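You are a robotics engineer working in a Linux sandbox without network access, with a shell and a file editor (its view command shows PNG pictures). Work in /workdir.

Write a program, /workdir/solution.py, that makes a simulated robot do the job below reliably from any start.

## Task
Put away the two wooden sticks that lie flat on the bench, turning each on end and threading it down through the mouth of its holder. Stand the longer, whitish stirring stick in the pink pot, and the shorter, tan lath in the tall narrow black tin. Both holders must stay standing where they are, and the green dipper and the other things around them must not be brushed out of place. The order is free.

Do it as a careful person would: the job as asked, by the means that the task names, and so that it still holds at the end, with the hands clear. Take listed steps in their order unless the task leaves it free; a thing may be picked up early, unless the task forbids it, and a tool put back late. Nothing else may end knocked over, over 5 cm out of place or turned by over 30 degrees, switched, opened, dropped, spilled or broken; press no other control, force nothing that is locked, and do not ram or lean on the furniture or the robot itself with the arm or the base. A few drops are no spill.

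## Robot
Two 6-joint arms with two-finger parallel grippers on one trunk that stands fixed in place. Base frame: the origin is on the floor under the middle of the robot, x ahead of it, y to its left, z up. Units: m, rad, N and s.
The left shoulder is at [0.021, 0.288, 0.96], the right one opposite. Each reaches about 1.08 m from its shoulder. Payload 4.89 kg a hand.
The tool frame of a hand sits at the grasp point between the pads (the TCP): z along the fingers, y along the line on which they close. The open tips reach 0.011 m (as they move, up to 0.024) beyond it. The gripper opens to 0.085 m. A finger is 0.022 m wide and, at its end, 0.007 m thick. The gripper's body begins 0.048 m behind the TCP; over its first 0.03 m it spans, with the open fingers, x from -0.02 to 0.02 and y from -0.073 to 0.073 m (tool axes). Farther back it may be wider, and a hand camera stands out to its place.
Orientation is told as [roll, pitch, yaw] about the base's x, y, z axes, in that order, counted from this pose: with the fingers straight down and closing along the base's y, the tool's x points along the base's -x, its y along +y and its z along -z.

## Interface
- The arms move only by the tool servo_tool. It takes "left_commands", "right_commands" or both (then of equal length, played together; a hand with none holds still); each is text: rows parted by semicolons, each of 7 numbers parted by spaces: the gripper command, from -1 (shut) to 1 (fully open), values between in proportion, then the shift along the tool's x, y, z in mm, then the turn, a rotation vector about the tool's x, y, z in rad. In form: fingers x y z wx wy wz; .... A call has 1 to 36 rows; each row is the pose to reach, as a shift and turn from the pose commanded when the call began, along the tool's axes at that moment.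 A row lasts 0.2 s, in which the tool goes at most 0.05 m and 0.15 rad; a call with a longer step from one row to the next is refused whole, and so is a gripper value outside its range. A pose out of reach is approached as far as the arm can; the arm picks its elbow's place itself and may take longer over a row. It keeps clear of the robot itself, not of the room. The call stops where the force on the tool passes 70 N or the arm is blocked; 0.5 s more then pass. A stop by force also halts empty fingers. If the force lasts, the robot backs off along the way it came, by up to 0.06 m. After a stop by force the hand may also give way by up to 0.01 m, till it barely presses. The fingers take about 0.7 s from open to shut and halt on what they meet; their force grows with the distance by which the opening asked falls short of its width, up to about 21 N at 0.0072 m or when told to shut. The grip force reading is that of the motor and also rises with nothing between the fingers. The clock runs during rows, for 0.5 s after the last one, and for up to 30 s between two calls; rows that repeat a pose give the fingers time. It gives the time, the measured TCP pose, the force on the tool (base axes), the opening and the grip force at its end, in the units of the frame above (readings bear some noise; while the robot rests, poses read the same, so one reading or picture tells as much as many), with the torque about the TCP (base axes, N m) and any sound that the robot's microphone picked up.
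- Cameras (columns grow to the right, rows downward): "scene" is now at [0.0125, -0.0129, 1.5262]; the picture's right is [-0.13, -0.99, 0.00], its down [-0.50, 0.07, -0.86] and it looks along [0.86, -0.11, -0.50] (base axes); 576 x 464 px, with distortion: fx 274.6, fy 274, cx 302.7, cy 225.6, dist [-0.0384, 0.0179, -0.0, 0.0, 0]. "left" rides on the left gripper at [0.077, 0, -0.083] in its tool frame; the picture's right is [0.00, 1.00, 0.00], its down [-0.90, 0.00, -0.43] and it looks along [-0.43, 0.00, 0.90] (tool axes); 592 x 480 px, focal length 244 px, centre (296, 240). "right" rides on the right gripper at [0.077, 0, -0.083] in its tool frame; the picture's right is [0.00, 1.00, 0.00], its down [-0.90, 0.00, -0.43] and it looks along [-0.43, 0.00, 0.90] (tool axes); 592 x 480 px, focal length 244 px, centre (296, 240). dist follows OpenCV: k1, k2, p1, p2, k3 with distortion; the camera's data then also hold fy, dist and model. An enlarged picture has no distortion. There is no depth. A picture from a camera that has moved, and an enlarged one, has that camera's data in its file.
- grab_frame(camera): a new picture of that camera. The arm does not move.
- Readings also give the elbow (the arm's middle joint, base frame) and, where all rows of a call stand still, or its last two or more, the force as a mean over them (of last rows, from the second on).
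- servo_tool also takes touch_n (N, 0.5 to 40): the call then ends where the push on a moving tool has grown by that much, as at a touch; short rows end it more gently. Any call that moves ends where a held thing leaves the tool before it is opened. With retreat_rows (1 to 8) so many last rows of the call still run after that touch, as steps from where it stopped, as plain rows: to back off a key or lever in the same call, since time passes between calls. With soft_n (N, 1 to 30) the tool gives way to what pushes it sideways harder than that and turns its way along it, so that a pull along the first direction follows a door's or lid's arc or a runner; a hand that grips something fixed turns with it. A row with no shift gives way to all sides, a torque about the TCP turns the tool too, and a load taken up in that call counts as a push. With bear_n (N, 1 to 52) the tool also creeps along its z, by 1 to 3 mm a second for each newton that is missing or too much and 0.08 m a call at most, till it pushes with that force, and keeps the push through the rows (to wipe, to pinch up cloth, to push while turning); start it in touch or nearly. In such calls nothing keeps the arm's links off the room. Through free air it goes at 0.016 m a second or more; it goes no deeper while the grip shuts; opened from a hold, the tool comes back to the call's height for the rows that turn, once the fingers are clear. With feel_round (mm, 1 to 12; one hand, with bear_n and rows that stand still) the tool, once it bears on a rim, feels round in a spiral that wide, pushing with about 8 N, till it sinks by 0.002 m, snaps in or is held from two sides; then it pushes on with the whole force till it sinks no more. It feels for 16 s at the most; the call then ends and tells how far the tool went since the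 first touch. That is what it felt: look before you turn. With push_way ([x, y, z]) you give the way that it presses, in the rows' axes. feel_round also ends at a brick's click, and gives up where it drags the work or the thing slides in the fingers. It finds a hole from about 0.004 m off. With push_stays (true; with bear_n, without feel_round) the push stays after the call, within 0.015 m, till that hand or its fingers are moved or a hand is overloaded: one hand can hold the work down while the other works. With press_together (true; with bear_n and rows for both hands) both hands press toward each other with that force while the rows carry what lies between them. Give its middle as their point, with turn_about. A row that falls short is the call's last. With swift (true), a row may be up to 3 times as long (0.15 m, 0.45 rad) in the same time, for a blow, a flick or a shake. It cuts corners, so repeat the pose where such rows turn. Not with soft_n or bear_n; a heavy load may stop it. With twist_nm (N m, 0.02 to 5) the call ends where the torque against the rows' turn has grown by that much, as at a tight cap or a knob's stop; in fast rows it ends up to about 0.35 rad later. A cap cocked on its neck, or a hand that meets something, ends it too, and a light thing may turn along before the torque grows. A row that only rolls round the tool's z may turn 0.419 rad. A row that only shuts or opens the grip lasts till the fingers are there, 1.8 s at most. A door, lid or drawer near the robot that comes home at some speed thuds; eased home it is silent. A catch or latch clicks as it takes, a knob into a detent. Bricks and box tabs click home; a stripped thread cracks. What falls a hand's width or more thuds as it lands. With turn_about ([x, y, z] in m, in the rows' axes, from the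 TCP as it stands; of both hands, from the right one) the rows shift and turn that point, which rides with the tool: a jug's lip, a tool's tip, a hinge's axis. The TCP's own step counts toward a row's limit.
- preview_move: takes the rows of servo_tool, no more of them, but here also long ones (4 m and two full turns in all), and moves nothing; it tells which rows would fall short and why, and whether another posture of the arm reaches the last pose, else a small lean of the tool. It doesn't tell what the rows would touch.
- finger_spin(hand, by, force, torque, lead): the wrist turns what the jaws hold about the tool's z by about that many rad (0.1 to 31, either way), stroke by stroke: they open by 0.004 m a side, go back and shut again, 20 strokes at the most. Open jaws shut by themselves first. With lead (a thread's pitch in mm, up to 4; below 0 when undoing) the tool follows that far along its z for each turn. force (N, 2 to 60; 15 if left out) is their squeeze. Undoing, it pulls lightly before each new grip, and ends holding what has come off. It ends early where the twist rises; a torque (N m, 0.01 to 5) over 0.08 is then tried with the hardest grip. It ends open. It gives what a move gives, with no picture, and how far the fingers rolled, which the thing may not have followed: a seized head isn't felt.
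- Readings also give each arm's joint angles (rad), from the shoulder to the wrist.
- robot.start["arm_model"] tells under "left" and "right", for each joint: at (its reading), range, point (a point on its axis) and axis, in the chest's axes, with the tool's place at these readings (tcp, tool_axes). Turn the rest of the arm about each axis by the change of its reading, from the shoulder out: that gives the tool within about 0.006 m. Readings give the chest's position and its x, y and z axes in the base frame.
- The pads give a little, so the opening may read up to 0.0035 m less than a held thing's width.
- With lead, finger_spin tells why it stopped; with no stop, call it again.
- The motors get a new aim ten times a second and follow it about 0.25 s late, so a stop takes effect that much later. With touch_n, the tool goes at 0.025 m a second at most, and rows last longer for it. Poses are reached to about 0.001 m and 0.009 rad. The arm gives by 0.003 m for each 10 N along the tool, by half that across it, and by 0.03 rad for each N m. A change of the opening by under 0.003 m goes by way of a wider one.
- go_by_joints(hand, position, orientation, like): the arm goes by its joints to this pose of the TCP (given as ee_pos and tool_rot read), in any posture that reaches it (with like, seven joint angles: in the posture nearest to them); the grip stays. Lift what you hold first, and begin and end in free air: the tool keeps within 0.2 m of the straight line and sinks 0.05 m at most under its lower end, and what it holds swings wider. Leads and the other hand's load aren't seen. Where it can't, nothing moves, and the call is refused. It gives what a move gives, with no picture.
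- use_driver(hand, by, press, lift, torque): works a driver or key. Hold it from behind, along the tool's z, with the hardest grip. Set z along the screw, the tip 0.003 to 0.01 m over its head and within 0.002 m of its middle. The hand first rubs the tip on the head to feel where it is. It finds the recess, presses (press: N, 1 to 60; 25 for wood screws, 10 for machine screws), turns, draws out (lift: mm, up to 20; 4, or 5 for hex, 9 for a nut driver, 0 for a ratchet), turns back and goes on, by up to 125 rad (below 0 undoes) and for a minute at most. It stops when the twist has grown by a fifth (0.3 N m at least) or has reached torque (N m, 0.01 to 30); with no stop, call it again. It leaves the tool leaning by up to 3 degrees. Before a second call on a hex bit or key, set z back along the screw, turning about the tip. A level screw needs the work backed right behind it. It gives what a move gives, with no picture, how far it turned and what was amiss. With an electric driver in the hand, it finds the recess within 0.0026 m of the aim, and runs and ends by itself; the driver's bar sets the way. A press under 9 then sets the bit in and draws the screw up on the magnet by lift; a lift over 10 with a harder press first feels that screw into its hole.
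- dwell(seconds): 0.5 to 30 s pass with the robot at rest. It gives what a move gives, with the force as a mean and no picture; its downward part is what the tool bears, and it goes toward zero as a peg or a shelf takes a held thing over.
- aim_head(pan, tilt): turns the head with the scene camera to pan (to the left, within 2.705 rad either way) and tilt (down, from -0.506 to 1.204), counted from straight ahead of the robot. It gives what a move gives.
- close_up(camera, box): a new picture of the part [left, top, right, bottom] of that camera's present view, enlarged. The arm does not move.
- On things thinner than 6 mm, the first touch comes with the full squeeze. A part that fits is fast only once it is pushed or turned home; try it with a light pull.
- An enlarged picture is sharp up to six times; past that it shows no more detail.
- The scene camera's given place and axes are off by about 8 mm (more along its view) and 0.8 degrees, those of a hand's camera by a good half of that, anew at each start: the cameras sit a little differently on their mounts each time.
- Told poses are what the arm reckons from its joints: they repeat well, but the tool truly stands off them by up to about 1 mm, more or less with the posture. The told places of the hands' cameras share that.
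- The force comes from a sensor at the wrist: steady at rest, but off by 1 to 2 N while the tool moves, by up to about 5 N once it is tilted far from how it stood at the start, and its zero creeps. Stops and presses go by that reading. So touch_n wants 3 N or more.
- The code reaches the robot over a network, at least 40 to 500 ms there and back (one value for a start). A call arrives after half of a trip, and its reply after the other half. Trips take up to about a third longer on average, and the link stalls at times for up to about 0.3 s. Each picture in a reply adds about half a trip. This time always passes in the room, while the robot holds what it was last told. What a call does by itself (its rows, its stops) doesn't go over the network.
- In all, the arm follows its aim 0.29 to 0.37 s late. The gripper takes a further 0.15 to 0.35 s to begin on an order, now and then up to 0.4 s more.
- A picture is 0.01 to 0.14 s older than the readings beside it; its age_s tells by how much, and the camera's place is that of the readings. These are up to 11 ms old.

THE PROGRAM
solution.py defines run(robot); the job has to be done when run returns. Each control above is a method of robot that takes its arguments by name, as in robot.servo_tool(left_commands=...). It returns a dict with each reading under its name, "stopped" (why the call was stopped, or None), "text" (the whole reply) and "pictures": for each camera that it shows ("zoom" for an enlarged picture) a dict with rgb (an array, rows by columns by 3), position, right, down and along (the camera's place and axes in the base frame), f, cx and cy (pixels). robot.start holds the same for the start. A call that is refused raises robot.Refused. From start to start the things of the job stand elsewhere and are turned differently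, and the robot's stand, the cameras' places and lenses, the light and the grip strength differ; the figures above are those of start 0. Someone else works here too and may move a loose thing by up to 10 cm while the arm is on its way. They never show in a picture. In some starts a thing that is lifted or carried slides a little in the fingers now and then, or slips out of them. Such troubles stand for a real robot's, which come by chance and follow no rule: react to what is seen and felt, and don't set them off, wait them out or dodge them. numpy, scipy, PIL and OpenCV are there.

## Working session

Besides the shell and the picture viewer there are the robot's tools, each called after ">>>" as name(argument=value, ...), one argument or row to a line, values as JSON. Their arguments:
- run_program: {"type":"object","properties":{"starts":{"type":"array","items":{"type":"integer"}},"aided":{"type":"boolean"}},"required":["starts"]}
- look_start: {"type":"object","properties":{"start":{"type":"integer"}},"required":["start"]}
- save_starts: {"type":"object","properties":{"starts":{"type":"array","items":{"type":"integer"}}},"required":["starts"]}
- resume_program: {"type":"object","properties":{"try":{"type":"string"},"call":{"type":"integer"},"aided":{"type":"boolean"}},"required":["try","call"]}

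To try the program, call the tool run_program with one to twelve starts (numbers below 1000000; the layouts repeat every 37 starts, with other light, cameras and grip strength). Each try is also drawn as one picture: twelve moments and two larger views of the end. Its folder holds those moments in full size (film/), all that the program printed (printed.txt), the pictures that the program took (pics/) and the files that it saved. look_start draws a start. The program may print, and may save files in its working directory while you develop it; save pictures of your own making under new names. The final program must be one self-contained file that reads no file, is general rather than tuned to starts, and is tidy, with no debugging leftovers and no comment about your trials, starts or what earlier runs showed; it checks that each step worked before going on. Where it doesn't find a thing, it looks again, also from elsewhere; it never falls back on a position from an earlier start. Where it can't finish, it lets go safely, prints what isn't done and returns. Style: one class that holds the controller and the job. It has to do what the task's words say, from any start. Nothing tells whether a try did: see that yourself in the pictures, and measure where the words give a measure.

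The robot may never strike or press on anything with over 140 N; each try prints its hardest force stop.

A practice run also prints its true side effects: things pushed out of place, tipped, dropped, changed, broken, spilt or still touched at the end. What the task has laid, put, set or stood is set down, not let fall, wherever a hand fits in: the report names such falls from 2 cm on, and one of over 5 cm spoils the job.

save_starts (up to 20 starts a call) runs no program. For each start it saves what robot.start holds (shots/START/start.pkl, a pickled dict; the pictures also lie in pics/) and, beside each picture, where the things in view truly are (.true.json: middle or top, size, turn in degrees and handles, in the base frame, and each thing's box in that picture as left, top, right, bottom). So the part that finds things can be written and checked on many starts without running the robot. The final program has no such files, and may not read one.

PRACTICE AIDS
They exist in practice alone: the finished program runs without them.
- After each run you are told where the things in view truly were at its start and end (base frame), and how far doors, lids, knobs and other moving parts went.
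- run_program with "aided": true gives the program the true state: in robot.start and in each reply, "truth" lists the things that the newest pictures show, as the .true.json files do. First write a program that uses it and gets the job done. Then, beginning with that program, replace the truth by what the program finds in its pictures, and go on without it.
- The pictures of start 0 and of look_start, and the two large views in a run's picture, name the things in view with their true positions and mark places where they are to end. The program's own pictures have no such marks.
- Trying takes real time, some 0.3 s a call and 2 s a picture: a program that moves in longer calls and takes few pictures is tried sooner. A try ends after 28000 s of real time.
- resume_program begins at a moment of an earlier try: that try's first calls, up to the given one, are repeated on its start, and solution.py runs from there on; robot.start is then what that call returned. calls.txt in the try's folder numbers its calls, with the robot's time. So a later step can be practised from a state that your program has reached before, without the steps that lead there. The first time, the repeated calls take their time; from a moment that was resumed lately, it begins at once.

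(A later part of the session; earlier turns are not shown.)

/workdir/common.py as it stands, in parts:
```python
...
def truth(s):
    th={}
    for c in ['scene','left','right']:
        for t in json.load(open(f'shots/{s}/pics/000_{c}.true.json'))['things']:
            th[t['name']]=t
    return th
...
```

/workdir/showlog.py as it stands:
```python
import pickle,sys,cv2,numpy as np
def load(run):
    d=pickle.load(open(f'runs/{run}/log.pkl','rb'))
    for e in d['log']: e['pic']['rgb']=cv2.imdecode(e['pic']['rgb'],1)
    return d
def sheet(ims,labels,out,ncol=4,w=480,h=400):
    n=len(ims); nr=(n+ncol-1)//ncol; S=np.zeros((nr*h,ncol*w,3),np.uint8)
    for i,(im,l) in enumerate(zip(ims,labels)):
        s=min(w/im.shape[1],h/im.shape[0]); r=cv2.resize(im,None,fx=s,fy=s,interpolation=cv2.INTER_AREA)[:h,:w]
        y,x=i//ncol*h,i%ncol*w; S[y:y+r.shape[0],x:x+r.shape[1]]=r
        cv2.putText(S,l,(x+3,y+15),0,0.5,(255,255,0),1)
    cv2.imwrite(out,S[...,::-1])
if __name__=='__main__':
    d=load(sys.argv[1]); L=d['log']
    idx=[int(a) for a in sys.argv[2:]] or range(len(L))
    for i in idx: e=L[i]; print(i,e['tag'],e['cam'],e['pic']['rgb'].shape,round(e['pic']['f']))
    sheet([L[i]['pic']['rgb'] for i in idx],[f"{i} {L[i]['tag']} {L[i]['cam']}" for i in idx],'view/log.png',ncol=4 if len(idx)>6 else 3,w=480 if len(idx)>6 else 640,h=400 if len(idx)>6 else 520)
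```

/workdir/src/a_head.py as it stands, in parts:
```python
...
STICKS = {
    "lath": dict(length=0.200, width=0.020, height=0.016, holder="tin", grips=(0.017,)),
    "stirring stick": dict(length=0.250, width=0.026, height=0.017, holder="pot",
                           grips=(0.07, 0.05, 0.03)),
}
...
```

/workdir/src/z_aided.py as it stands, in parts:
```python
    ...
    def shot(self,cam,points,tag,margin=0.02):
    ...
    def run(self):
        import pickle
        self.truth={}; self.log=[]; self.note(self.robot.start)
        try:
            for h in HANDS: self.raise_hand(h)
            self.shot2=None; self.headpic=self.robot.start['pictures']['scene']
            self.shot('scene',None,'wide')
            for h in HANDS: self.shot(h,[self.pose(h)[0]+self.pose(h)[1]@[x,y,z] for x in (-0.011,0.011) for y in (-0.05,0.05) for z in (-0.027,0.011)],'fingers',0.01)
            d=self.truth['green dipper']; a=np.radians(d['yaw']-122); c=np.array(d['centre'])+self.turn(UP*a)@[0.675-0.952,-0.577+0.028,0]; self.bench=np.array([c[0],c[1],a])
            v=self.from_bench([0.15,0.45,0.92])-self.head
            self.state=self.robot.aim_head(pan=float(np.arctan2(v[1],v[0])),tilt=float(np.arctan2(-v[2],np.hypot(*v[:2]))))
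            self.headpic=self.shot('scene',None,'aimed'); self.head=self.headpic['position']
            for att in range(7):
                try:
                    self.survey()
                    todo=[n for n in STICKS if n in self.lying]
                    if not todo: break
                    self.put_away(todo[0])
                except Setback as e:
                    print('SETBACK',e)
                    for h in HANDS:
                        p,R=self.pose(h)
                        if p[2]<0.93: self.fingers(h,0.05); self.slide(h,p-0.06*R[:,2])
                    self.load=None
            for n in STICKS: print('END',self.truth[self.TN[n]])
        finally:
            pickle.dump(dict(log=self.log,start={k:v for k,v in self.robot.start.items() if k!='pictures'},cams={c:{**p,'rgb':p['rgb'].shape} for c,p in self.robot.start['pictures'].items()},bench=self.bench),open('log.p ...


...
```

View /workdir/view/a.png

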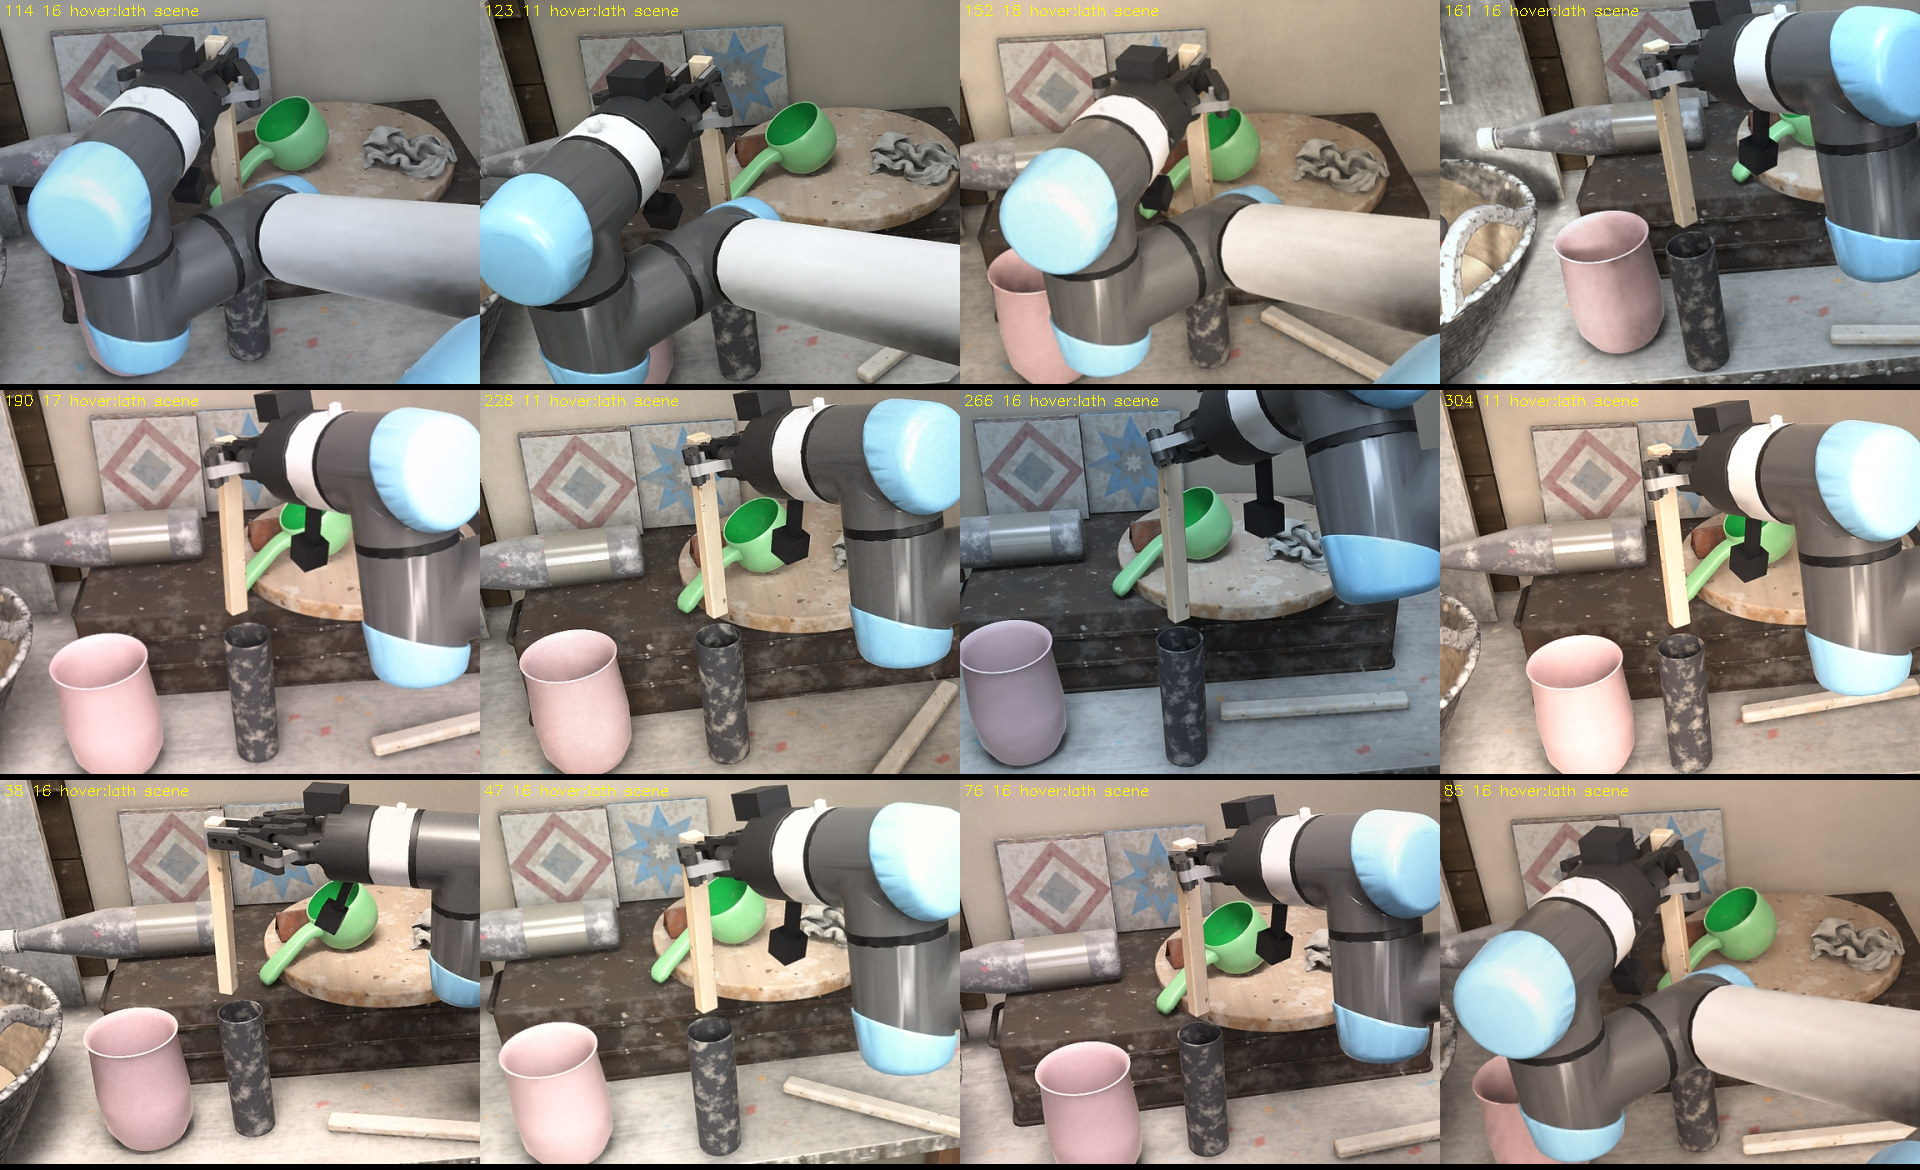

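View /workdir/view/b.png

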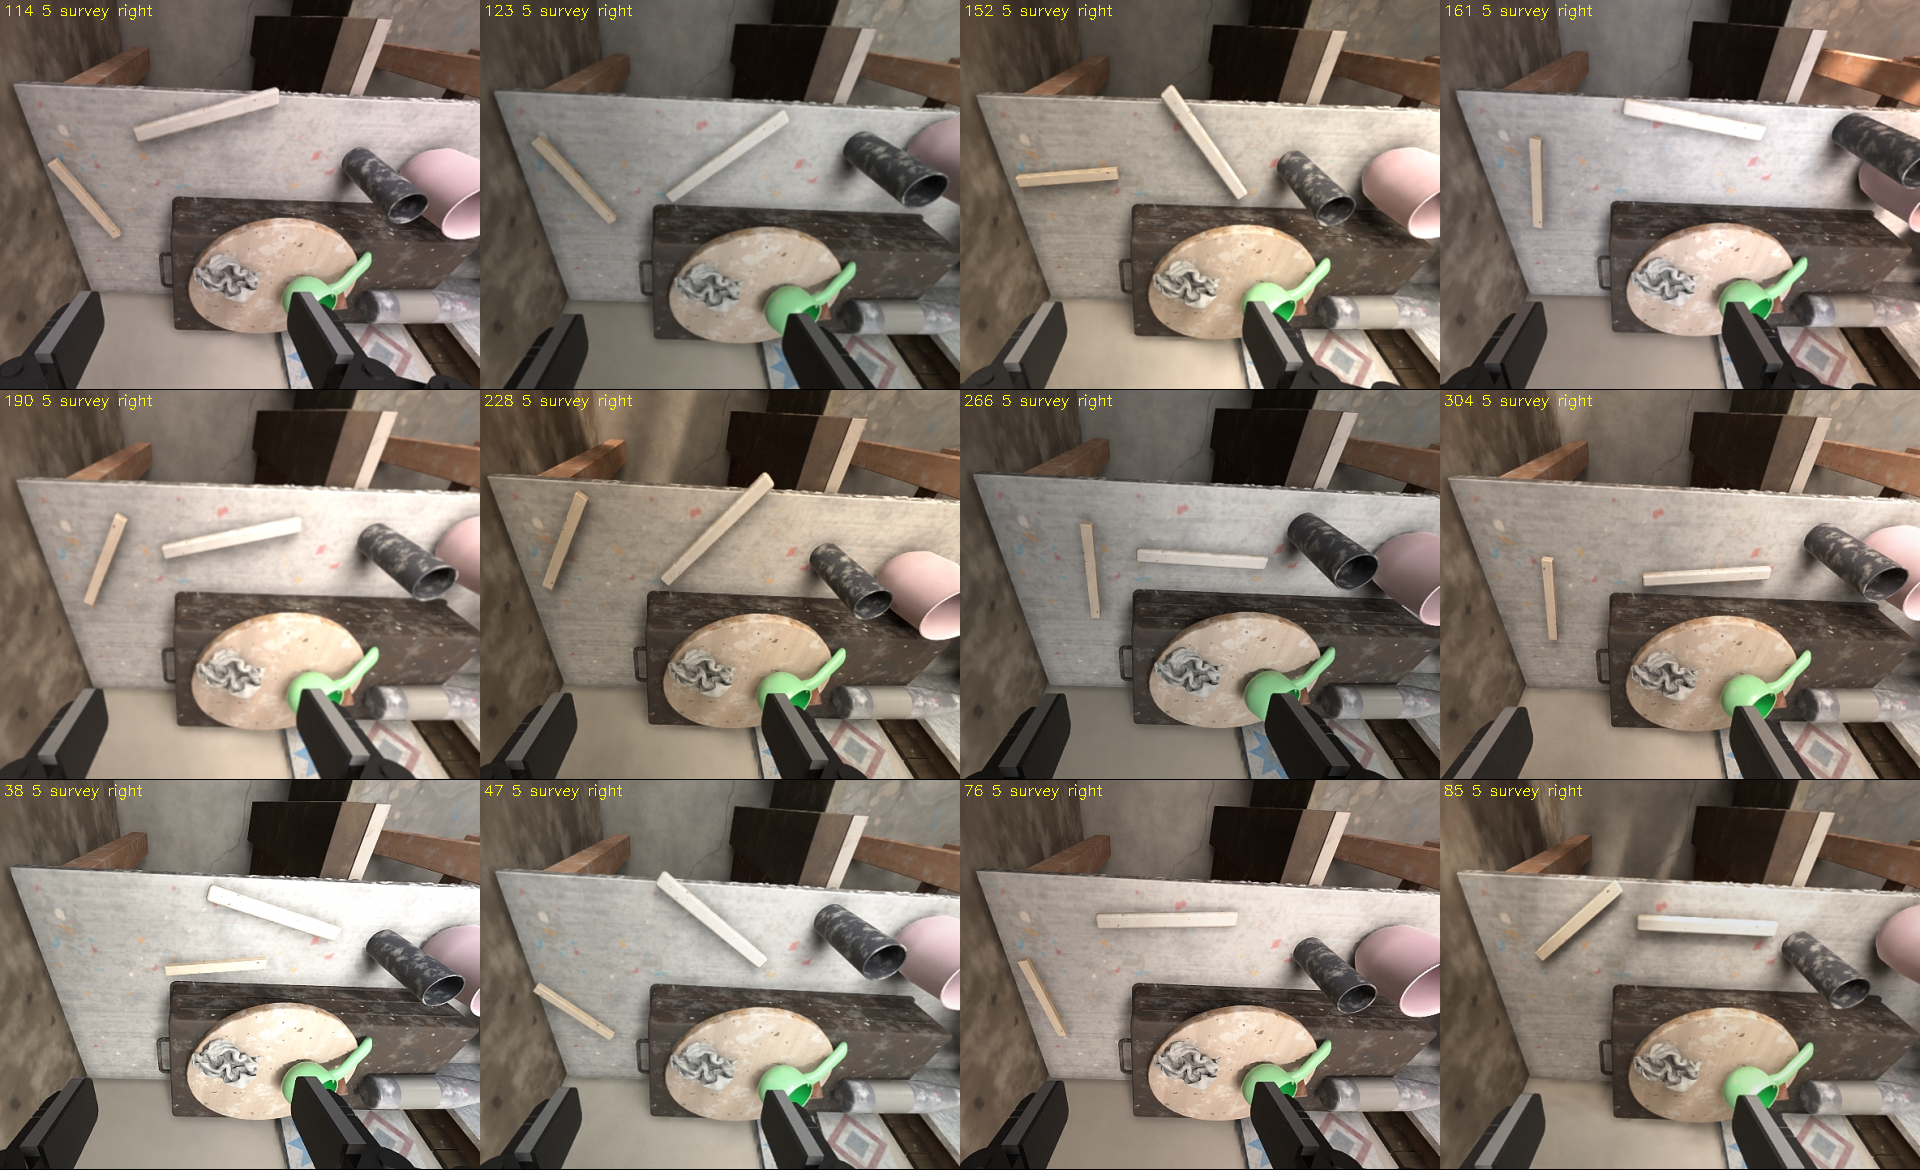

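```bash
cd /workdir && python3 - <<'E'
import pickle,numpy as np
from showlog import load
np.set_printoptions(precision=4,suppress=True,linewidth=200)
for s in range(0,40,4):
    d=pickle.load(open(f'shots/{s}/start.pkl','rb'))
    print(s,{c:(p['rgb'].shape[:2],round(p['f'],1),round(p['cx'],1),round(p['cy'],1),'dist' in p) for c,p in d['pictures'].items()})
d=load('008_start38')
for i in (3,4,5): print({k:v for k,v in d['log'][i]['pic'].items() if k!='rgb'})
E
python3 - <<'E'
s=open('/workdir/src/z_aided.py').read()
s=s.replace("self.shot('scene',None,'wide')","""self.shot('scene',None,'wide'); H,W=self.headpic['rgb'].shape[:2]
            r=self.robot.close_up(camera='scene',box=[0,0,W,H]); pic=r['pictures']['zoom']
            self.log.append(dict(self.log[-1],tag='widez',pic={**pic,'rgb':cv2.imencode('.png',pic['rgb'])[1]}))""")
s=s.replace("            for n in STICKS: print('END',self.truth[self.TN[n]])","""            print('.'*1500)
            print('SUM',self.events,[(self.truth[self.TN[n]]['tilt'],self.truth[self.TN[n]]['foot_top_z']) for n in STICKS])""")
s=s.replace("print('SETBACK',e)","print('SETBACK',e); self.events.append(str(e)[:40])").replace("self.truth={}; self.log=[]","self.events=[]; self.truth={}; self.log=[]").replace("print('.'*1500)","print(' '*1500)")
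open('/workdir/src/z_aided.py','w').write(s)
E
cat src/a_head.py src/b_geom.py src/c_plan.py src/d_move.py src/z_aided.py > solution.py; python3 -c "print([ (s+37*k, s) for s,k in zip(range(14,37),[5,6,7,8,9,10,11,12,13,14,15,16]*2)])"
```

```text
0 {'scene': ((464, 576), 274.6, 302.7, 225.6, True), 'right': ((480, 592), 243.6, 296.0, 240.0, False), 'left': ((480, 592), 243.6, 296.0, 240.0, False)}
4 {'scene': ((464, 576), 242.2, 302.7, 225.6, True), 'right': ((480, 592), 243.6, 296.0, 240.0, False), 'left': ((480, 592), 243.6, 296.0, 240.0, False)}
8 {'scene': ((464, 576), 254.4, 302.7, 225.6, True), 'right': ((480, 592), 243.6, 296.0, 240.0, False), 'left': ((480, 592), 243.6, 296.0, 240.0, False)}
12 {'scene': ((464, 576), 311.7, 302.7, 225.6, True), 'right': ((480, 592), 243.6, 296.0, 240.0, False), 'left': ((480, 592), 243.6, 296.0, 240.0, False)}
16 {'scene': ((464, 576), 236.7, 302.7, 225.6, True), 'right': ((480, 592), 243.6, 296.0, 240.0, False), 'left': ((480, 592), 243.6, 296.0, 240.0, False)}
20 {'scene': ((464, 576), 310.4, 302.7, 225.6, True), 'right': ((480, 592), 243.6, 296.0, 240.0, False), 'left': ((480, 592), 243.6, 296.0, 240.0, False)}
24 {'scene': ((464, 576), 240.9, 302.7, 225.6, True), 'right': ((480, 592), 243.6, 296.0, 240.0, False), 'left': ((480, 592), 243.6, 296.0, 240.0, False)}
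28 {'scene': ((464, 576), 308.4, 302.7, 225.6, True), 'right': ((480, 592), 243.6, 296.0, 240.0, False), 'left': ((480, 592), 243.6, 296.0, 240.0, False)}
32 {'scene': ((464, 576), 310.7, 302.7, 225.6, True), 'right': ((480, 592), 243.6, 296.0, 240.0, False), 'left': ((480, 592), 243.6, 296.0, 240.0, False)}
36 {'scene': ((464, 576), 318.6, 302.7, 225.6, True), 'right': ((480, 592), 243.6, 296.0, 240.0, False), 'left': ((480, 592), 243.6, 296.0, 240.0, False)}
{'position': array([ 0.0112, -0.0146,  1.5184]), 'right': array([-0.1483, -0.9889,  0.    ]), 'down': array([-0.5553,  0.0833, -0.8275]), 'along': array([ 0.8183, -0.1227, -0.5615]), 'f': 229.4, 'cx': 302.7, 'cy': 225.6, 'fy': 228.8, 'dist': array([-0.0384,  0.0179, -0.    ,  0.    ,  0.    ]), 'model': 'radial', 'age_s': 0.036}
{'position': array([ 0.0112, -0.0146,  1.5184]), 'right': array([-0.1484, -0.9889,  0.    ]), 'down': array([-0.5553,  0.0833, -0.8275]), 'along': array([ 0.8183, -0.1228, -0.5615]), 'f': 578.7, 'cx': 287.0, 'cy': 235.7, 'age_s': 0.018}
{'position': array([ 0.6317, -0.2874,  1.3358]), 'right': array([-0.0489,  0.9988, -0.0009]), 'down': array([0.7369, 0.0367, 0.675 ]), 'along': array([ 0.6743,  0.0324, -0.7378]), 'f': 320.5, 'cx': 243.4, 'cy': 315.7, 'age_s': 0.024}
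[(199, 14), (237, 15), (275, 16), (313, 17), (351, 18), (389, 19), (427, 20), (465, 21), (503, 22), (541, 23), (579, 24), (617, 25), (211, 26), (249, 27), (287, 28), (325, 29), (363, 30), (401, 31), (439, 32), (477, 33), (515, 34), (553, 35), (591, 36)]
```

>>> run_program(
  starts=[199,237,275,313,351,389,427,465,503,541,579,617],
  aided=true,
)

```text
start 199: the program ran to its end; ended at 143 s after 80 calls; force stops 0; side effects: none; picture: runs/009_start199/film.png
truly, at the start (base frame, m): stirring stick middle [0.763, -0.204, 0.858], turned 105.0 degrees; wooden lath middle [0.766, -0.554, 0.858], turned 177.0 degrees; dark tin top [0.774, -0.026, 0.854], turned -166.0 degrees; green dipper middle [0.952, -0.078, 1.014], turned 122.0 degrees; pink pot middle [0.75, 0.107, 0.925], turned 48.0 degrees; tall tin middle [0.774, -0.026, 0.935], turned -166.0 degrees; grey rag middle [0.949, -0.264, 1.017], turned -120.0 degrees
truly, at the end (base frame, m): stirring stick middle [0.755, 0.107, 0.979], turned -37.0 degrees; wooden lath middle [0.775, -0.027, 0.954], turned -21.0 degrees; dark tin top [0.774, -0.026, 0.854], turned -166.0 degrees; green dipper middle [0.952, -0.078, 1.014], turned 122.0 degrees; grey rag middle [0.949, -0.264, 1.017], turned -120.0 degrees; ladle middle [0.731, 0.381, 0.973], turned 99.0 degrees; pink pot middle [0.75, 0.107, 0.925], turned 48.0 degrees
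 None [ 0.00012255 -0.00038094 -0.00061059]
shut 104.0 w 0.026 centre err (tool) [-0.0003  0.0001 -0.0011] tilt 3 yaw 105.0 z [0.85, 0.868] None
lift 105.8 w 0.026 centre err (tool) [-0.0004 -0.0003 -0.0015] tilt 3 yaw 105.0 z [0.89, 0.909] None
hover 115.7 w 0.026 centre err (tool) [0.0011 0.0001 0.0022] tilt 93 yaw 178.0 z [1.03, 1.281] None
in 119.8 w 0.026 centre err (tool) [ 0.0012 -0.0003  0.0022] tilt 93 yaw 166.0 z [0.98, 1.231] None
low 125.2 w 0.026 centre err (tool) [ 0.0006 -0.0002  0.0027] tilt 93 yaw 167.0 z [0.868, 1.119] None
floor 127.8 w 0.026 centre err (tool) [0.0013 0.0002 0.0024] tilt 92 yaw 177.0 z [0.854, 1.105] stopped in row 10 (right hand): the force on the tool changed by as much as was asked; the commanded pose now lies on the row's line, as far along as the tool got
 floor at [-1.0e-04 -1.0e-04  1.3e-03]
open 129.2 w 0.0559 centre err (tool) [0.0014 0.0011 0.0012] tilt 93 yaw 171.0 z [0.854, 1.105] None
                                                                                                                                                                                                                                                                                                                                                                                                                                                                                                                                                                                                                                                                                                                                                                                                                                                                                                                                                                                                                                                                                                                                                                                                                                                                                                                                                                                                                                                                                                             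                                               
SUM [] [(90, [0.854, 1.054]), (90, [0.854, 1.104])]

start 237: the program ran to its end; ended at 117 s after 66 calls; force stops 0; side effects: none; picture: runs/009_start237/film.png
truly, at the start (base frame, m): stirring stick middle [0.813, -0.147, 0.858], turned 81.0 degrees; pink pot top [0.802, 0.176, 0.854], turned -59.0 degrees; wooden lath middle [0.825, -0.403, 0.858], turned -110.0 degrees; dark tin top [0.794, 0.044, 0.854], turned 171.0 degrees; green dipper middle [1.002, -0.028, 1.014], turned 122.0 degrees; pink pot middle [0.802, 0.176, 0.925], turned -59.0 degrees; ladle middle [0.781, 0.432, 0.973], turned 99.0 degrees; tall tin middle [0.794, 0.044, 0.935], turned 171.0 degrees; slurry basin middle [0.833, 0.497, 0.959], turned -90.0 degrees
truly, at the end (base frame, m): stirring stick middle [0.803, 0.175, 0.979], turned -144.0 degrees; wooden lath middle [0.794, 0.044, 0.954], turned -88.0 degrees; dark tin top [0.794, 0.044, 0.854], turned 171.0 degrees; green dipper middle [1.002, -0.028, 1.014], turned 122.0 degrees; grey rag middle [0.999, -0.213, 1.017], turned -120.0 degrees; ladle middle [0.781, 0.432, 0.973], turned 99.0 degrees; pink pot middle [0.802, 0.176, 0.925], turned -59.0 degrees
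77e-04 -3.77141267e-04 -3.47262639e-05]
shut 76.7 w 0.026 centre err (tool) [ 0.0003 -0.0005 -0.0005] tilt 0 yaw 81.0 z [0.85, 0.867] None
lift 78.7 w 0.026 centre err (tool) [ 0.0007 -0.0002 -0.0002] tilt 0 yaw 81.0 z [0.889, 0.907] None
hover 88.6 w 0.026 centre err (tool) [ 0.0023 -0.0004 -0.001 ] tilt 90 yaw -63.0 z [1.029, 1.279] None
in 92.7 w 0.026 centre err (tool) [ 0.0019 -0.0004 -0.001 ] tilt 90 yaw -134.0 z [0.979, 1.229] None
low 98.3 w 0.026 centre err (tool) [ 0.0014 -0.0001 -0.0013] tilt 90 yaw -70.0 z [0.867, 1.118] None
floor 101.0 w 0.026 centre err (tool) [ 0.002  -0.0008 -0.0014] tilt 90 yaw -48.0 z [0.854, 1.104] stopped in row 10 (right hand): the force on the tool changed by as much as was asked; the commanded pose now lies on the row's line, as far along as the tool got
 floor at [ 0.0002 -0.0004  0.0017]
open 102.6 w 0.0561 centre err (tool) [ 0.002  -0.0012 -0.0004] tilt 90 yaw -144.0 z [0.854, 1.104] None
                                                                                                                                                                                                                                                                                                                                                                                                                                                                                                                                                                                                                                                                                                                                                                                                                                                                                                                                                                                                                                                                                                                                                                                                                                                                                                                                                                                                                                                                                                             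                                               
SUM [] [(90, [0.854, 1.054]), (90, [0.854, 1.104])]

start 275: the program ran to its end; ended at 190 s after 119 calls; force stops 0; side effects: none; picture: runs/009_start275/film.png
truly, at the start (base frame, m): stirring stick middle [0.746, -0.152, 0.858], turned -92.0 degrees; pink pot top [0.789, 0.207, 0.854], turned -82.0 degrees; wooden lath middle [0.85, -0.395, 0.858], turned 96.0 degrees; dark tin top [0.814, 0.052, 0.854], turned 47.0 degrees; green dipper middle [1.002, -0.028, 1.014], turned 122.0 degrees; pink pot middle [0.789, 0.207, 0.925], turned -82.0 degrees; ladle middle [0.781, 0.431, 0.973], turned 99.0 degrees; tall tin middle [0.814, 0.052, 0.935], turned 47.0 degrees; slurry basin middle [0.833, 0.497, 0.959], turned -90.0 degrees; grey bottle middle [1.074, 0.247, 1.008], turned -176.0 degrees
truly, at the end (base frame, m): stirring stick middle [0.811, -0.132, 0.858], turned -100.0 degrees; pink pot top [0.789, 0.207, 0.854], turned -82.0 degrees; wooden lath middle [0.816, 0.06, 0.954], turned -109.0 degrees; dark tin top [0.814, 0.052, 0.854], turned 47.0 degrees; green dipper middle [1.002, -0.028, 1.014], turned 122.0 degrees; tall tin middle [0.814, 0.052, 0.935], turned 47.0 degrees; grey rag middle [0.999, -0.214, 1.017], turned -120.0 degrees; round wooden lid middle [1.05, -0.12, 0.986], turned -90.0 degrees; rusty corner iron middle [1.058, 0.005, 1.016], turned -78.0 degrees; upturned steel tray middle [1.088, -0.035, 0.912], turned -90.0 degrees; pink pot middle [0.789, 0.207, 0.925], turned -82.0 degrees; grey bottle middle [1.074, 0.247, 1.008], turned -176.0 degrees; star sample tile middle [1.236, 0.022, 1.049], turned -90.0 degrees; ladle middle [0.781, 0.431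, 0.973], turned 99.0 degrees
 at [-0.0003  0.0003  0.0018]
open 163.7 w 0.0502 centre err (tool) [ 0.0018 -0.0002  0.0105] tilt 91 yaw 70.0 z [0.854, 1.054] None
grasp stirring stick right [ 0.07  0.    1.   -0.    0.  ] 0.026
 down None [-4.19472319e-04 -1.66495486e-04 -3.47262639e-05]
shut 183.9 w 0.0261 centre err (tool) [-0.      0.0009  0.0006] tilt 0 yaw -92.0 z [0.85, 0.867] None
lift 185.6 w 0.0261 centre err (tool) [-0.      0.0008  0.0007] tilt 0 yaw -92.0 z [0.89, 0.907] None
hover 190.1 w 0.0 centre err (tool) [0.0536 0.0913 0.1175] tilt 0 yaw -100.0 z [0.85, 0.867] stopped in row 15 (right hand): the held thing left the tool; the commanded pose is now the measured one
SETBACK the right arm was stopped in row 15 (right hand): the held thing left the tool; the commanded pose is now the measured one
                                                                                                                                                                                                                                                                                                                                                                                                                                                                                                                                                                                                                                                                                                                                                                                                                                                                                                                                                                                                                                                                                                                                                                                                                                                                                                                                                                                                                                                                                                                                                            
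SUM ['moved at at 27.4 [ 0.85  -0.395  0.858] ', 'the right arm was stopped in row 1 (righ', 'empty', 'empty', 'empty', 'the right arm was stopped in row 15 (rig'] [(90, [0.854, 1.054]), (0, [0.85, 0.867])]

start 313: the program ran to its end; ended at 205 s after 111 calls; force stops 0; side effects: none; picture: runs/009_start313/film.png
truly, at the start (base frame, m): stirring stick middle [0.754, -0.122, 0.858], turned 139.0 degrees; wooden lath middle [0.734, -0.409, 0.858], turned 129.0 degrees; dark tin top [0.741, 0.087, 0.854], turned 39.0 degrees; green dipper middle [0.952, -0.028, 1.014], turned 122.0 degrees; tall tin middle [0.741, 0.087, 0.935], turned 39.0 degrees; pink pot middle [0.78, 0.2, 0.925], turned -90.0 degrees; ladle middle [0.731, 0.431, 0.973], turned 99.0 degrees; grey rag middle [0.949, -0.214, 1.017], turned -120.0 degrees
truly, at the end (base frame, m): stirring stick middle [0.76, 0.183, 0.976], turned 40.0 degrees; wooden lath middle [0.745, 0.086, 0.954], turned 172.0 degrees; dark tin top [0.741, 0.087, 0.854], turned 39.0 degrees; green dipper middle [0.952, -0.028, 1.014], turned 122.0 degrees; grey rag middle [0.949, -0.214, 1.017], turned -120.0 degrees; ladle middle [0.731, 0.431, 0.973], turned 99.0 degrees; pink pot middle [0.78, 0.2, 0.925], turned -90.0 degrees; tall tin middle [0.741, 0.087, 0.935], turned 39.0 degrees
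167 centre err (tool) [ 0.0005 -0.0003 -0.001 ] tilt 82 yaw 80.0 z [0.85, 0.878] None
lift 169.8 w 0.0167 centre err (tool) [ 0.0006 -0.0003 -0.0013] tilt 82 yaw 80.0 z [0.889, 0.918] None
hover 180.4 w 0.0167 centre err (tool) [-0.0008  0.0001  0.0113] tilt 90 yaw 36.0 z [1.028, 1.279] None
in 184.8 w 0.0167 centre err (tool) [0.0015 0.0003 0.0119] tilt 90 yaw 38.0 z [0.976, 1.227] None
low 190.5 w 0.0167 centre err (tool) [0.0012 0.0001 0.0117] tilt 90 yaw 39.0 z [0.863, 1.114] None
floor 192.7 w 0.0167 centre err (tool) [0.0012 0.0002 0.0115] tilt 90 yaw 38.0 z [0.854, 1.105] stopped in row 8 (right hand): the force on the tool changed by as much as was asked; the commanded pose now lies on the row's line, as far along as the tool got
 floor at [-0.0002  0.0003  0.0058]
open 194.0 w 0.0473 centre err (tool) [ 0.0107  0.0002 -0.0127] tilt 90 yaw 40.0 z [0.854, 1.099] None
                                                                                                                                                                                                                                                                                                                                                                                                                                                                                                                                                                                                                                                                                                                                                                                                                                                                                                                                                                                                                                                                                                                                                                                                                                                                                                                                                                                                                                                                                                                                                            
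SUM ['empty', 'the right arm was stopped in row 22 (rig', 'empty'] [(90, [0.854, 1.054]), (90, [0.854, 1.099])]

start 351: the program ran to its end; ended at 161 s after 80 calls; force stops 0; side effects: none; picture: runs/009_start351/film.png
truly, at the start (base frame, m): stirring stick middle [0.806, -0.225, 0.858], turned -66.0 degrees; wooden lath middle [0.909, -0.457, 0.858], turned 138.0 degrees; dark tin top [0.777, 0.073, 0.854], turned -83.0 degrees; green dipper middle [1.002, -0.028, 1.014], turned 122.0 degrees; tall tin middle [0.777, 0.073, 0.935], turned -83.0 degrees
truly, at the end (base frame, m): stirring stick middle [0.845, 0.181, 0.979], turned 169.0 degrees; wooden lath middle [0.778, 0.073, 0.954], turned -7.0 degrees; dark tin top [0.777, 0.073, 0.854], turned -83.0 degrees; green dipper middle [1.002, -0.028, 1.014], turned 122.0 degrees; grey rag middle [0.999, -0.214, 1.017], turned -120.0 degrees; ladle middle [0.781, 0.431, 0.973], turned 99.0 degrees; pink pot middle [0.844, 0.181, 0.925], turned -170.0 degrees
.5 w 0.0259 centre err (tool) [0.0004 0.0001 0.0006] tilt 0 yaw -66.0 z [0.85, 0.867] None
lift 120.4 w 0.0259 centre err (tool) [ 0.0004  0.0005 -0.0001] tilt 0 yaw -66.0 z [0.889, 0.907] None
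hover 129.2 w 0.0259 centre err (tool) [ 0.0003  0.0005 -0.0004] tilt 90 yaw -46.0 z [1.032, 1.282] None
in 134.4 w 0.0259 centre err (tool) [-0.0002  0.0004 -0.0004] tilt 90 yaw -42.0 z [0.983, 1.233] None
low 140.5 w 0.0259 centre err (tool) [ 0.0001  0.0001 -0.0006] tilt 90 yaw -41.0 z [0.87, 1.12] None
floor 143.5 w 0.0259 centre err (tool) [-0.      0.0001 -0.0007] tilt 90 yaw -99.0 z [0.854, 1.104] stopped in row 12 (right hand): the force on the tool changed by as much as was asked; the commanded pose now lies on the row's line, as far along as the tool got
 floor at [ 0.     -0.0008 -0.0014]
open 145.0 w 0.0559 centre err (tool) [-0.      0.0013  0.0002] tilt 90 yaw 169.0 z [0.854, 1.104] None
                                                                                                                                                                                                                                                                                                                                                                                                                                                                                                                                                                                                                                                                                                                                                                                                                                                                                                                                                                                                                                                                                                                                                                                                                                                                                                                                                                                                                                                                                                                                                            
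SUM ['moved at at 34.1 [ 0.909 -0.457  0.858] '] [(90, [0.854, 1.054]), (90, [0.854, 1.104])]

start 389: the program ran to its end; ended at 139 s after 69 calls; force stops 0; side effects: none; picture: runs/009_start389/film.png
truly, at the start (base frame, m): stirring stick middle [0.766, -0.127, 0.858], turned -68.0 degrees; pink pot top [0.78, 0.2, 0.854], turned -90.0 degrees; wooden lath middle [0.82, -0.461, 0.858], turned -11.0 degrees; dark tin top [0.774, 0.081, 0.854], turned 49.0 degrees; green dipper middle [0.952, -0.028, 1.014], turned 122.0 degrees; tall tin middle [0.774, 0.081, 0.935], turned 49.0 degrees; pink pot middle [0.78, 0.2, 0.925], turned -90.0 degrees; ladle middle [0.731, 0.431, 0.973], turned 99.0 degrees; grey rag middle [0.949, -0.214, 1.017], turned -120.0 degrees
truly, at the end (base frame, m): stirring stick middle [0.793, -0.112, 0.858], turned -56.0 degrees; wooden lath middle [0.776, 0.081, 0.954], turned 168.0 degrees; dark tin top [0.774, 0.081, 0.854], turned 49.0 degrees; green dipper middle [0.952, -0.028, 1.014], turned 122.0 degrees; grey rag middle [0.949, -0.214, 1.017], turned -120.0 degrees; ladle middle [0.731, 0.431, 0.973], turned 99.0 degrees; pink pot middle [0.78, 0.2, 0.925], turned -90.0 degrees
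 the tool; the commanded pose is now the measured one
grasp stirring stick right [ 0.07  0.    1.   -0.    0.  ] 0.026
 down None [ 3.50474806e-05  2.74079554e-04 -4.34726264e-04]
shut 125.6 w 0.026 centre err (tool) [0.0003 0.0001 0.0002] tilt 0 yaw -75.0 z [0.85, 0.867] None
lift 127.7 w 0.026 centre err (tool) [ 0.0001 -0.0006  0.0053] tilt 5 yaw -75.0 z [0.875, 0.912] None
hover 132.8 w 0.0 centre err (tool) [0.0327 0.0862 0.1596] tilt 180 yaw -56.0 z [0.85, 0.867] stopped in row 15 (right hand): the held thing left the tool; the commanded pose is now the measured one
SETBACK the right arm was stopped in row 15 (right hand): the held thing left the tool; the commanded pose is now the measured one
ODD {'name': 'stirring stick', 'centre': [0.793, -0.112, 0.858], 'size': [0.25, 0.026, 0.017], 'yaw': -56.0, 'tilt': 180, 'foot_top_z': [0.85, 0.867]}
                                                                                                                                                                                                                                                                                                                                                                                                                                                                                                                                                                                                                                                                                                                                                                                                                                                                                                                                                                                                                                                                                                                                                                                                                                                                                                                                                                                                                                                                                                                                                            
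SUM ['the right arm was stopped in row 12 (rig', 'the right arm was stopped in row 15 (rig'] [(90, [0.854, 1.054]), (180, [0.85, 0.867])]

start 427: the program ran to its end; ended at 147 s after 80 calls; force stops 0; side effects: none; picture: runs/009_start427/film.png
truly, at the start (base frame, m): stirring stick middle [0.822, -0.147, 0.858], turned 78.0 degrees; pink pot top [0.733, 0.173, 0.854], turned 61.0 degrees; wooden lath middle [0.839, -0.448, 0.858], turned -142.0 degrees; dark tin top [0.737, -0.134, 0.854], turned -107.0 degrees; green dipper middle [0.952, -0.028, 1.014], turned 122.0 degrees; pink pot middle [0.733, 0.173, 0.925], turned 61.0 degrees; tall tin middle [0.737, -0.134, 0.935], turned -107.0 degrees; ladle middle [0.731, 0.431, 0.973], turned 99.0 degrees
truly, at the end (base frame, m): stirring stick middle [0.734, 0.174, 0.979], turned 43.0 degrees; wooden lath middle [0.737, -0.134, 0.954], turned 41.0 degrees; dark tin top [0.737, -0.134, 0.854], turned -107.0 degrees; green dipper middle [0.952, -0.028, 1.014], turned 122.0 degrees; tall tin middle [0.737, -0.134, 0.935], turned -107.0 degrees; grey rag middle [0.949, -0.214, 1.017], turned -120.0 degrees; ladle middle [0.731, 0.431, 0.973], turned 99.0 degrees; pink pot middle [0.733, 0.173, 0.925], turned 61.0 degrees
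e-06 6.89811364e-04 2.18211540e-04]
shut 108.2 w 0.0264 centre err (tool) [-0.0012 -0.0009  0.0006] tilt 4 yaw 78.0 z [0.85, 0.869] None
lift 109.9 w 0.0264 centre err (tool) [-0.0009 -0.0013  0.0008] tilt 4 yaw 78.0 z [0.887, 0.906] None
hover 120.7 w 0.0264 centre err (tool) [-0.0001 -0.002   0.0012] tilt 90 yaw -33.0 z [1.031, 1.282] None
in 124.9 w 0.0264 centre err (tool) [-0.0004 -0.0015  0.0012] tilt 91 yaw 3.0 z [0.982, 1.232] None
low 130.6 w 0.0264 centre err (tool) [-0.0002 -0.0017  0.0006] tilt 90 yaw -37.0 z [0.869, 1.12] None
floor 133.4 w 0.0264 centre err (tool) [-0.0005 -0.0013  0.0008] tilt 91 yaw 4.0 z [0.854, 1.104] stopped in row 11 (right hand): the force on the tool changed by as much as was asked; the commanded pose now lies on the row's line, as far along as the tool got
 floor at [-0.0005 -0.0002 -0.0007]
open 134.8 w 0.056 centre err (tool) [-0.0016 -0.0016  0.0037] tilt 90 yaw -144.0 z [0.854, 1.104] None
                                                                                                                                                                                                                                                                                                                                                                                                                                                                                                                                                                                                                                                                                                                                                                                                                                                                                                                                                                                                                                                                                                                                                                                                                                                                                                                                                                                                                                                                                                             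                                               
SUM [] [(90, [0.854, 1.054]), (90, [0.854, 1.104])]

start 465: the program ran to its end; ended at 135 s after 68 calls; force stops 0; side effects: none; picture: runs/009_start465/film.png
truly, at the start (base frame, m): stirring stick middle [0.813, -0.14, 0.858], turned -96.0 degrees; pink pot top [0.78, 0.2, 0.854], turned -90.0 degrees; wooden lath middle [0.983, -0.441, 0.858], turned -11.0 degrees; dark tin top [0.771, 0.095, 0.854], turned 171.0 degrees; green dipper middle [0.952, -0.028, 1.014], turned 122.0 degrees; tall tin middle [0.771, 0.095, 0.935], turned 171.0 degrees; pink pot middle [0.78, 0.2, 0.925], turned -90.0 degrees; ladle middle [0.731, 0.431, 0.973], turned 99.0 degrees; grey rag middle [0.949, -0.214, 1.017], turned -120.0 degrees
truly, at the end (base frame, m): stirring stick middle [0.78, 0.197, 0.979], turned 110.0 degrees; wooden lath middle [0.772, 0.095, 0.954], turned -169.0 degrees; dark tin top [0.771, 0.095, 0.854], turned 171.0 degrees; green dipper middle [0.952, -0.028, 1.014], turned 122.0 degrees; grey rag middle [0.949, -0.214, 1.017], turned -120.0 degrees; ladle middle [0.731, 0.431, 0.973], turned 99.0 degrees; pink pot middle [0.78, 0.2, 0.925], turned -90.0 degrees
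30354  0.00038129  0.00041821]
shut 92.9 w 0.0267 centre err (tool) [-0.0004 -0.0011  0.0001] tilt 1 yaw -95.0 z [0.85, 0.867] None
lift 94.8 w 0.0267 centre err (tool) [-0.0007 -0.0011 -0.0001] tilt 1 yaw -95.0 z [0.888, 0.906] None
hover 105.7 w 0.0267 centre err (tool) [-0.0002 -0.0021  0.0009] tilt 90 yaw 106.0 z [1.031, 1.281] None
in 111.0 w 0.0267 centre err (tool) [ 0.0001 -0.0015  0.0007] tilt 90 yaw 133.0 z [0.981, 1.232] None
low 117.4 w 0.0267 centre err (tool) [-0.0003 -0.0018  0.0001] tilt 90 yaw 131.0 z [0.869, 1.119] None
floor 120.4 w 0.0267 centre err (tool) [-0.0003 -0.0025  0.0005] tilt 90 yaw 120.0 z [0.854, 1.104] stopped in row 11 (right hand): the force on the tool changed by as much as was asked; the commanded pose now lies on the row's line, as far along as the tool got
 floor at [-0.0002 -0.0006 -0.0003]
open 122.1 w 0.0564 centre err (tool) [-0.     -0.0034 -0.0003] tilt 90 yaw 110.0 z [0.854, 1.104] None
                                                                                                                                                                                                                                                                                                                                                                                                                                                                                                                                                                                                                                                                                                                                                                                                                                                                                                                                                                                                                                                                                                                                                                                                                                                                                                                                                                                                                                                                                                             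                                               
SUM [] [(90, [0.854, 1.054]), (90, [0.854, 1.104])]

start 503: the program ran to its end; ended at 141 s after 66 calls; force stops 0; side effects: none; picture: runs/009_start503/film.png
truly, at the start (base frame, m): stirring stick middle [0.791, -0.165, 0.858], turned 107.0 degrees; pink pot top [0.78, 0.2, 0.854], turned -90.0 degrees; wooden lath middle [0.886, -0.479, 0.858], turned 61.0 degrees; dark tin top [0.737, 0.045, 0.854], turned -7.0 degrees; green dipper middle [0.952, -0.028, 1.014], turned 122.0 degrees; tall tin middle [0.737, 0.045, 0.935], turned -7.0 degrees; pink pot middle [0.78, 0.2, 0.925], turned -90.0 degrees; ladle middle [0.731, 0.432, 0.973], turned 99.0 degrees
truly, at the end (base frame, m): stirring stick middle [0.779, 0.202, 0.979], turned 54.0 degrees; wooden lath middle [0.738, 0.045, 0.954], turned -3.0 degrees; dark tin top [0.737, 0.045, 0.854], turned -7.0 degrees; green dipper middle [0.952, -0.028, 1.014], turned 122.0 degrees; grey rag middle [0.949, -0.213, 1.017], turned -120.0 degrees; ladle middle [0.731, 0.432, 0.973], turned 99.0 degrees; pink pot middle [0.78, 0.2, 0.925], turned -90.0 degrees
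 None [-0.00049983 -0.0004853   0.00023849]
shut 97.7 w 0.0268 centre err (tool) [-0.0005  0.0002 -0.0001] tilt 1 yaw 107.0 z [0.85, 0.867] None
lift 99.7 w 0.0264 centre err (tool) [-0.0005 -0.0002  0.0028] tilt 4 yaw 107.0 z [0.882, 0.906] None
hover 108.6 w 0.0264 centre err (tool) [0.0003 0.0001 0.0027] tilt 91 yaw -168.0 z [1.031, 1.281] None
in 114.4 w 0.0264 centre err (tool) [0.0006 0.0001 0.0026] tilt 91 yaw -149.0 z [0.981, 1.232] None
low 121.1 w 0.0264 centre err (tool) [0.0005 0.0006 0.0026] tilt 91 yaw -171.0 z [0.869, 1.12] None
floor 124.2 w 0.0264 centre err (tool) [0.0003 0.0007 0.0025] tilt 91 yaw -129.0 z [0.854, 1.104] stopped in row 11 (right hand): the force on the tool changed by as much as was asked; the commanded pose now lies on the row's line, as far along as the tool got
 floor at [-6.e-04 -2.e-04  1.e-04]
open 126.0 w 0.0564 centre err (tool) [0.0003 0.0007 0.0047] tilt 90 yaw 35.0 z [0.854, 1.104] None
                                                                                                                                                                                                                                                                                                                                                                                                                                                                                                                                                                                                                                                                                                                                                                                                                                                                                                                                                                                                                                                                                                                                                                                                                                                                                                                                                                                                                                                                                                             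                                               
SUM [] [(90, [0.854, 1.054]), (90, [0.854, 1.104])]

start 541: the program ran to its end; ended at 169 s after 79 calls; force stops 0; side effects: none; picture: runs/009_start541/film.png
truly, at the start (base frame, m): stirring stick middle [0.78, -0.295, 0.858], turned 60.0 degrees; wooden lath middle [0.865, -0.585, 0.858], turned -126.0 degrees; dark tin top [0.778, -0.01, 0.854], turned -142.0 degrees; green dipper middle [0.952, -0.128, 1.014], turned 122.0 degrees; pink pot middle [0.78, 0.1, 0.925], turned -90.0 degrees; ladle middle [0.731, 0.331, 0.973], turned 99.0 degrees; tall tin middle [0.778, -0.01, 0.935], turned -142.0 degrees; slurry basin middle [0.783, 0.397, 0.959], turned -90.0 degrees; grey rag middle [0.949, -0.314, 1.017], turned -120.0 degrees
truly, at the end (base frame, m): stirring stick middle [0.757, 0.1, 0.97], turned 0.0 degrees; wooden lath middle [0.782, -0.012, 0.954], turned -19.0 degrees; dark tin top [0.778, -0.01, 0.854], turned -142.0 degrees; green dipper middle [0.952, -0.128, 1.014], turned 122.0 degrees; grey rag middle [0.949, -0.314, 1.017], turned -120.0 degrees; ladle middle [0.731, 0.331, 0.973], turned 99.0 degrees; pink pot middle [0.78, 0.1, 0.925], turned -90.0 degrees
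00013473]
shut 119.4 w 0.026 centre err (tool) [ 0.0008  0.0004 -0.0005] tilt 0 yaw 60.0 z [0.85, 0.867] None
lift 121.7 w 0.026 centre err (tool) [ 0.0007 -0.0001  0.0005] tilt 0 yaw 60.0 z [0.89, 0.907] None
hover 133.2 w 0.026 centre err (tool) [0.0031 0.0001 0.0025] tilt 92 yaw 2.0 z [1.027, 1.278] None
in 139.1 w 0.026 centre err (tool) [ 0.0032 -0.0004  0.0028] tilt 92 yaw -13.0 z [0.978, 1.228] None
low 145.9 w 0.026 centre err (tool) [ 0.0031 -0.0006  0.0024] tilt 92 yaw 3.0 z [0.865, 1.116] None
floor 148.7 w 0.026 centre err (tool) [ 0.0036 -0.0002  0.0028] tilt 92 yaw 1.0 z [0.854, 1.104] stopped in row 9 (right hand): the force on the tool changed by as much as was asked; the commanded pose now lies on the row's line, as far along as the tool got
 floor at [0.0003 0.0001 0.0034]
open 150.3 w 0.0561 centre err (tool) [ 0.0036 -0.0001 -0.0072] tilt 97 yaw 0.0 z [0.854, 1.104] None
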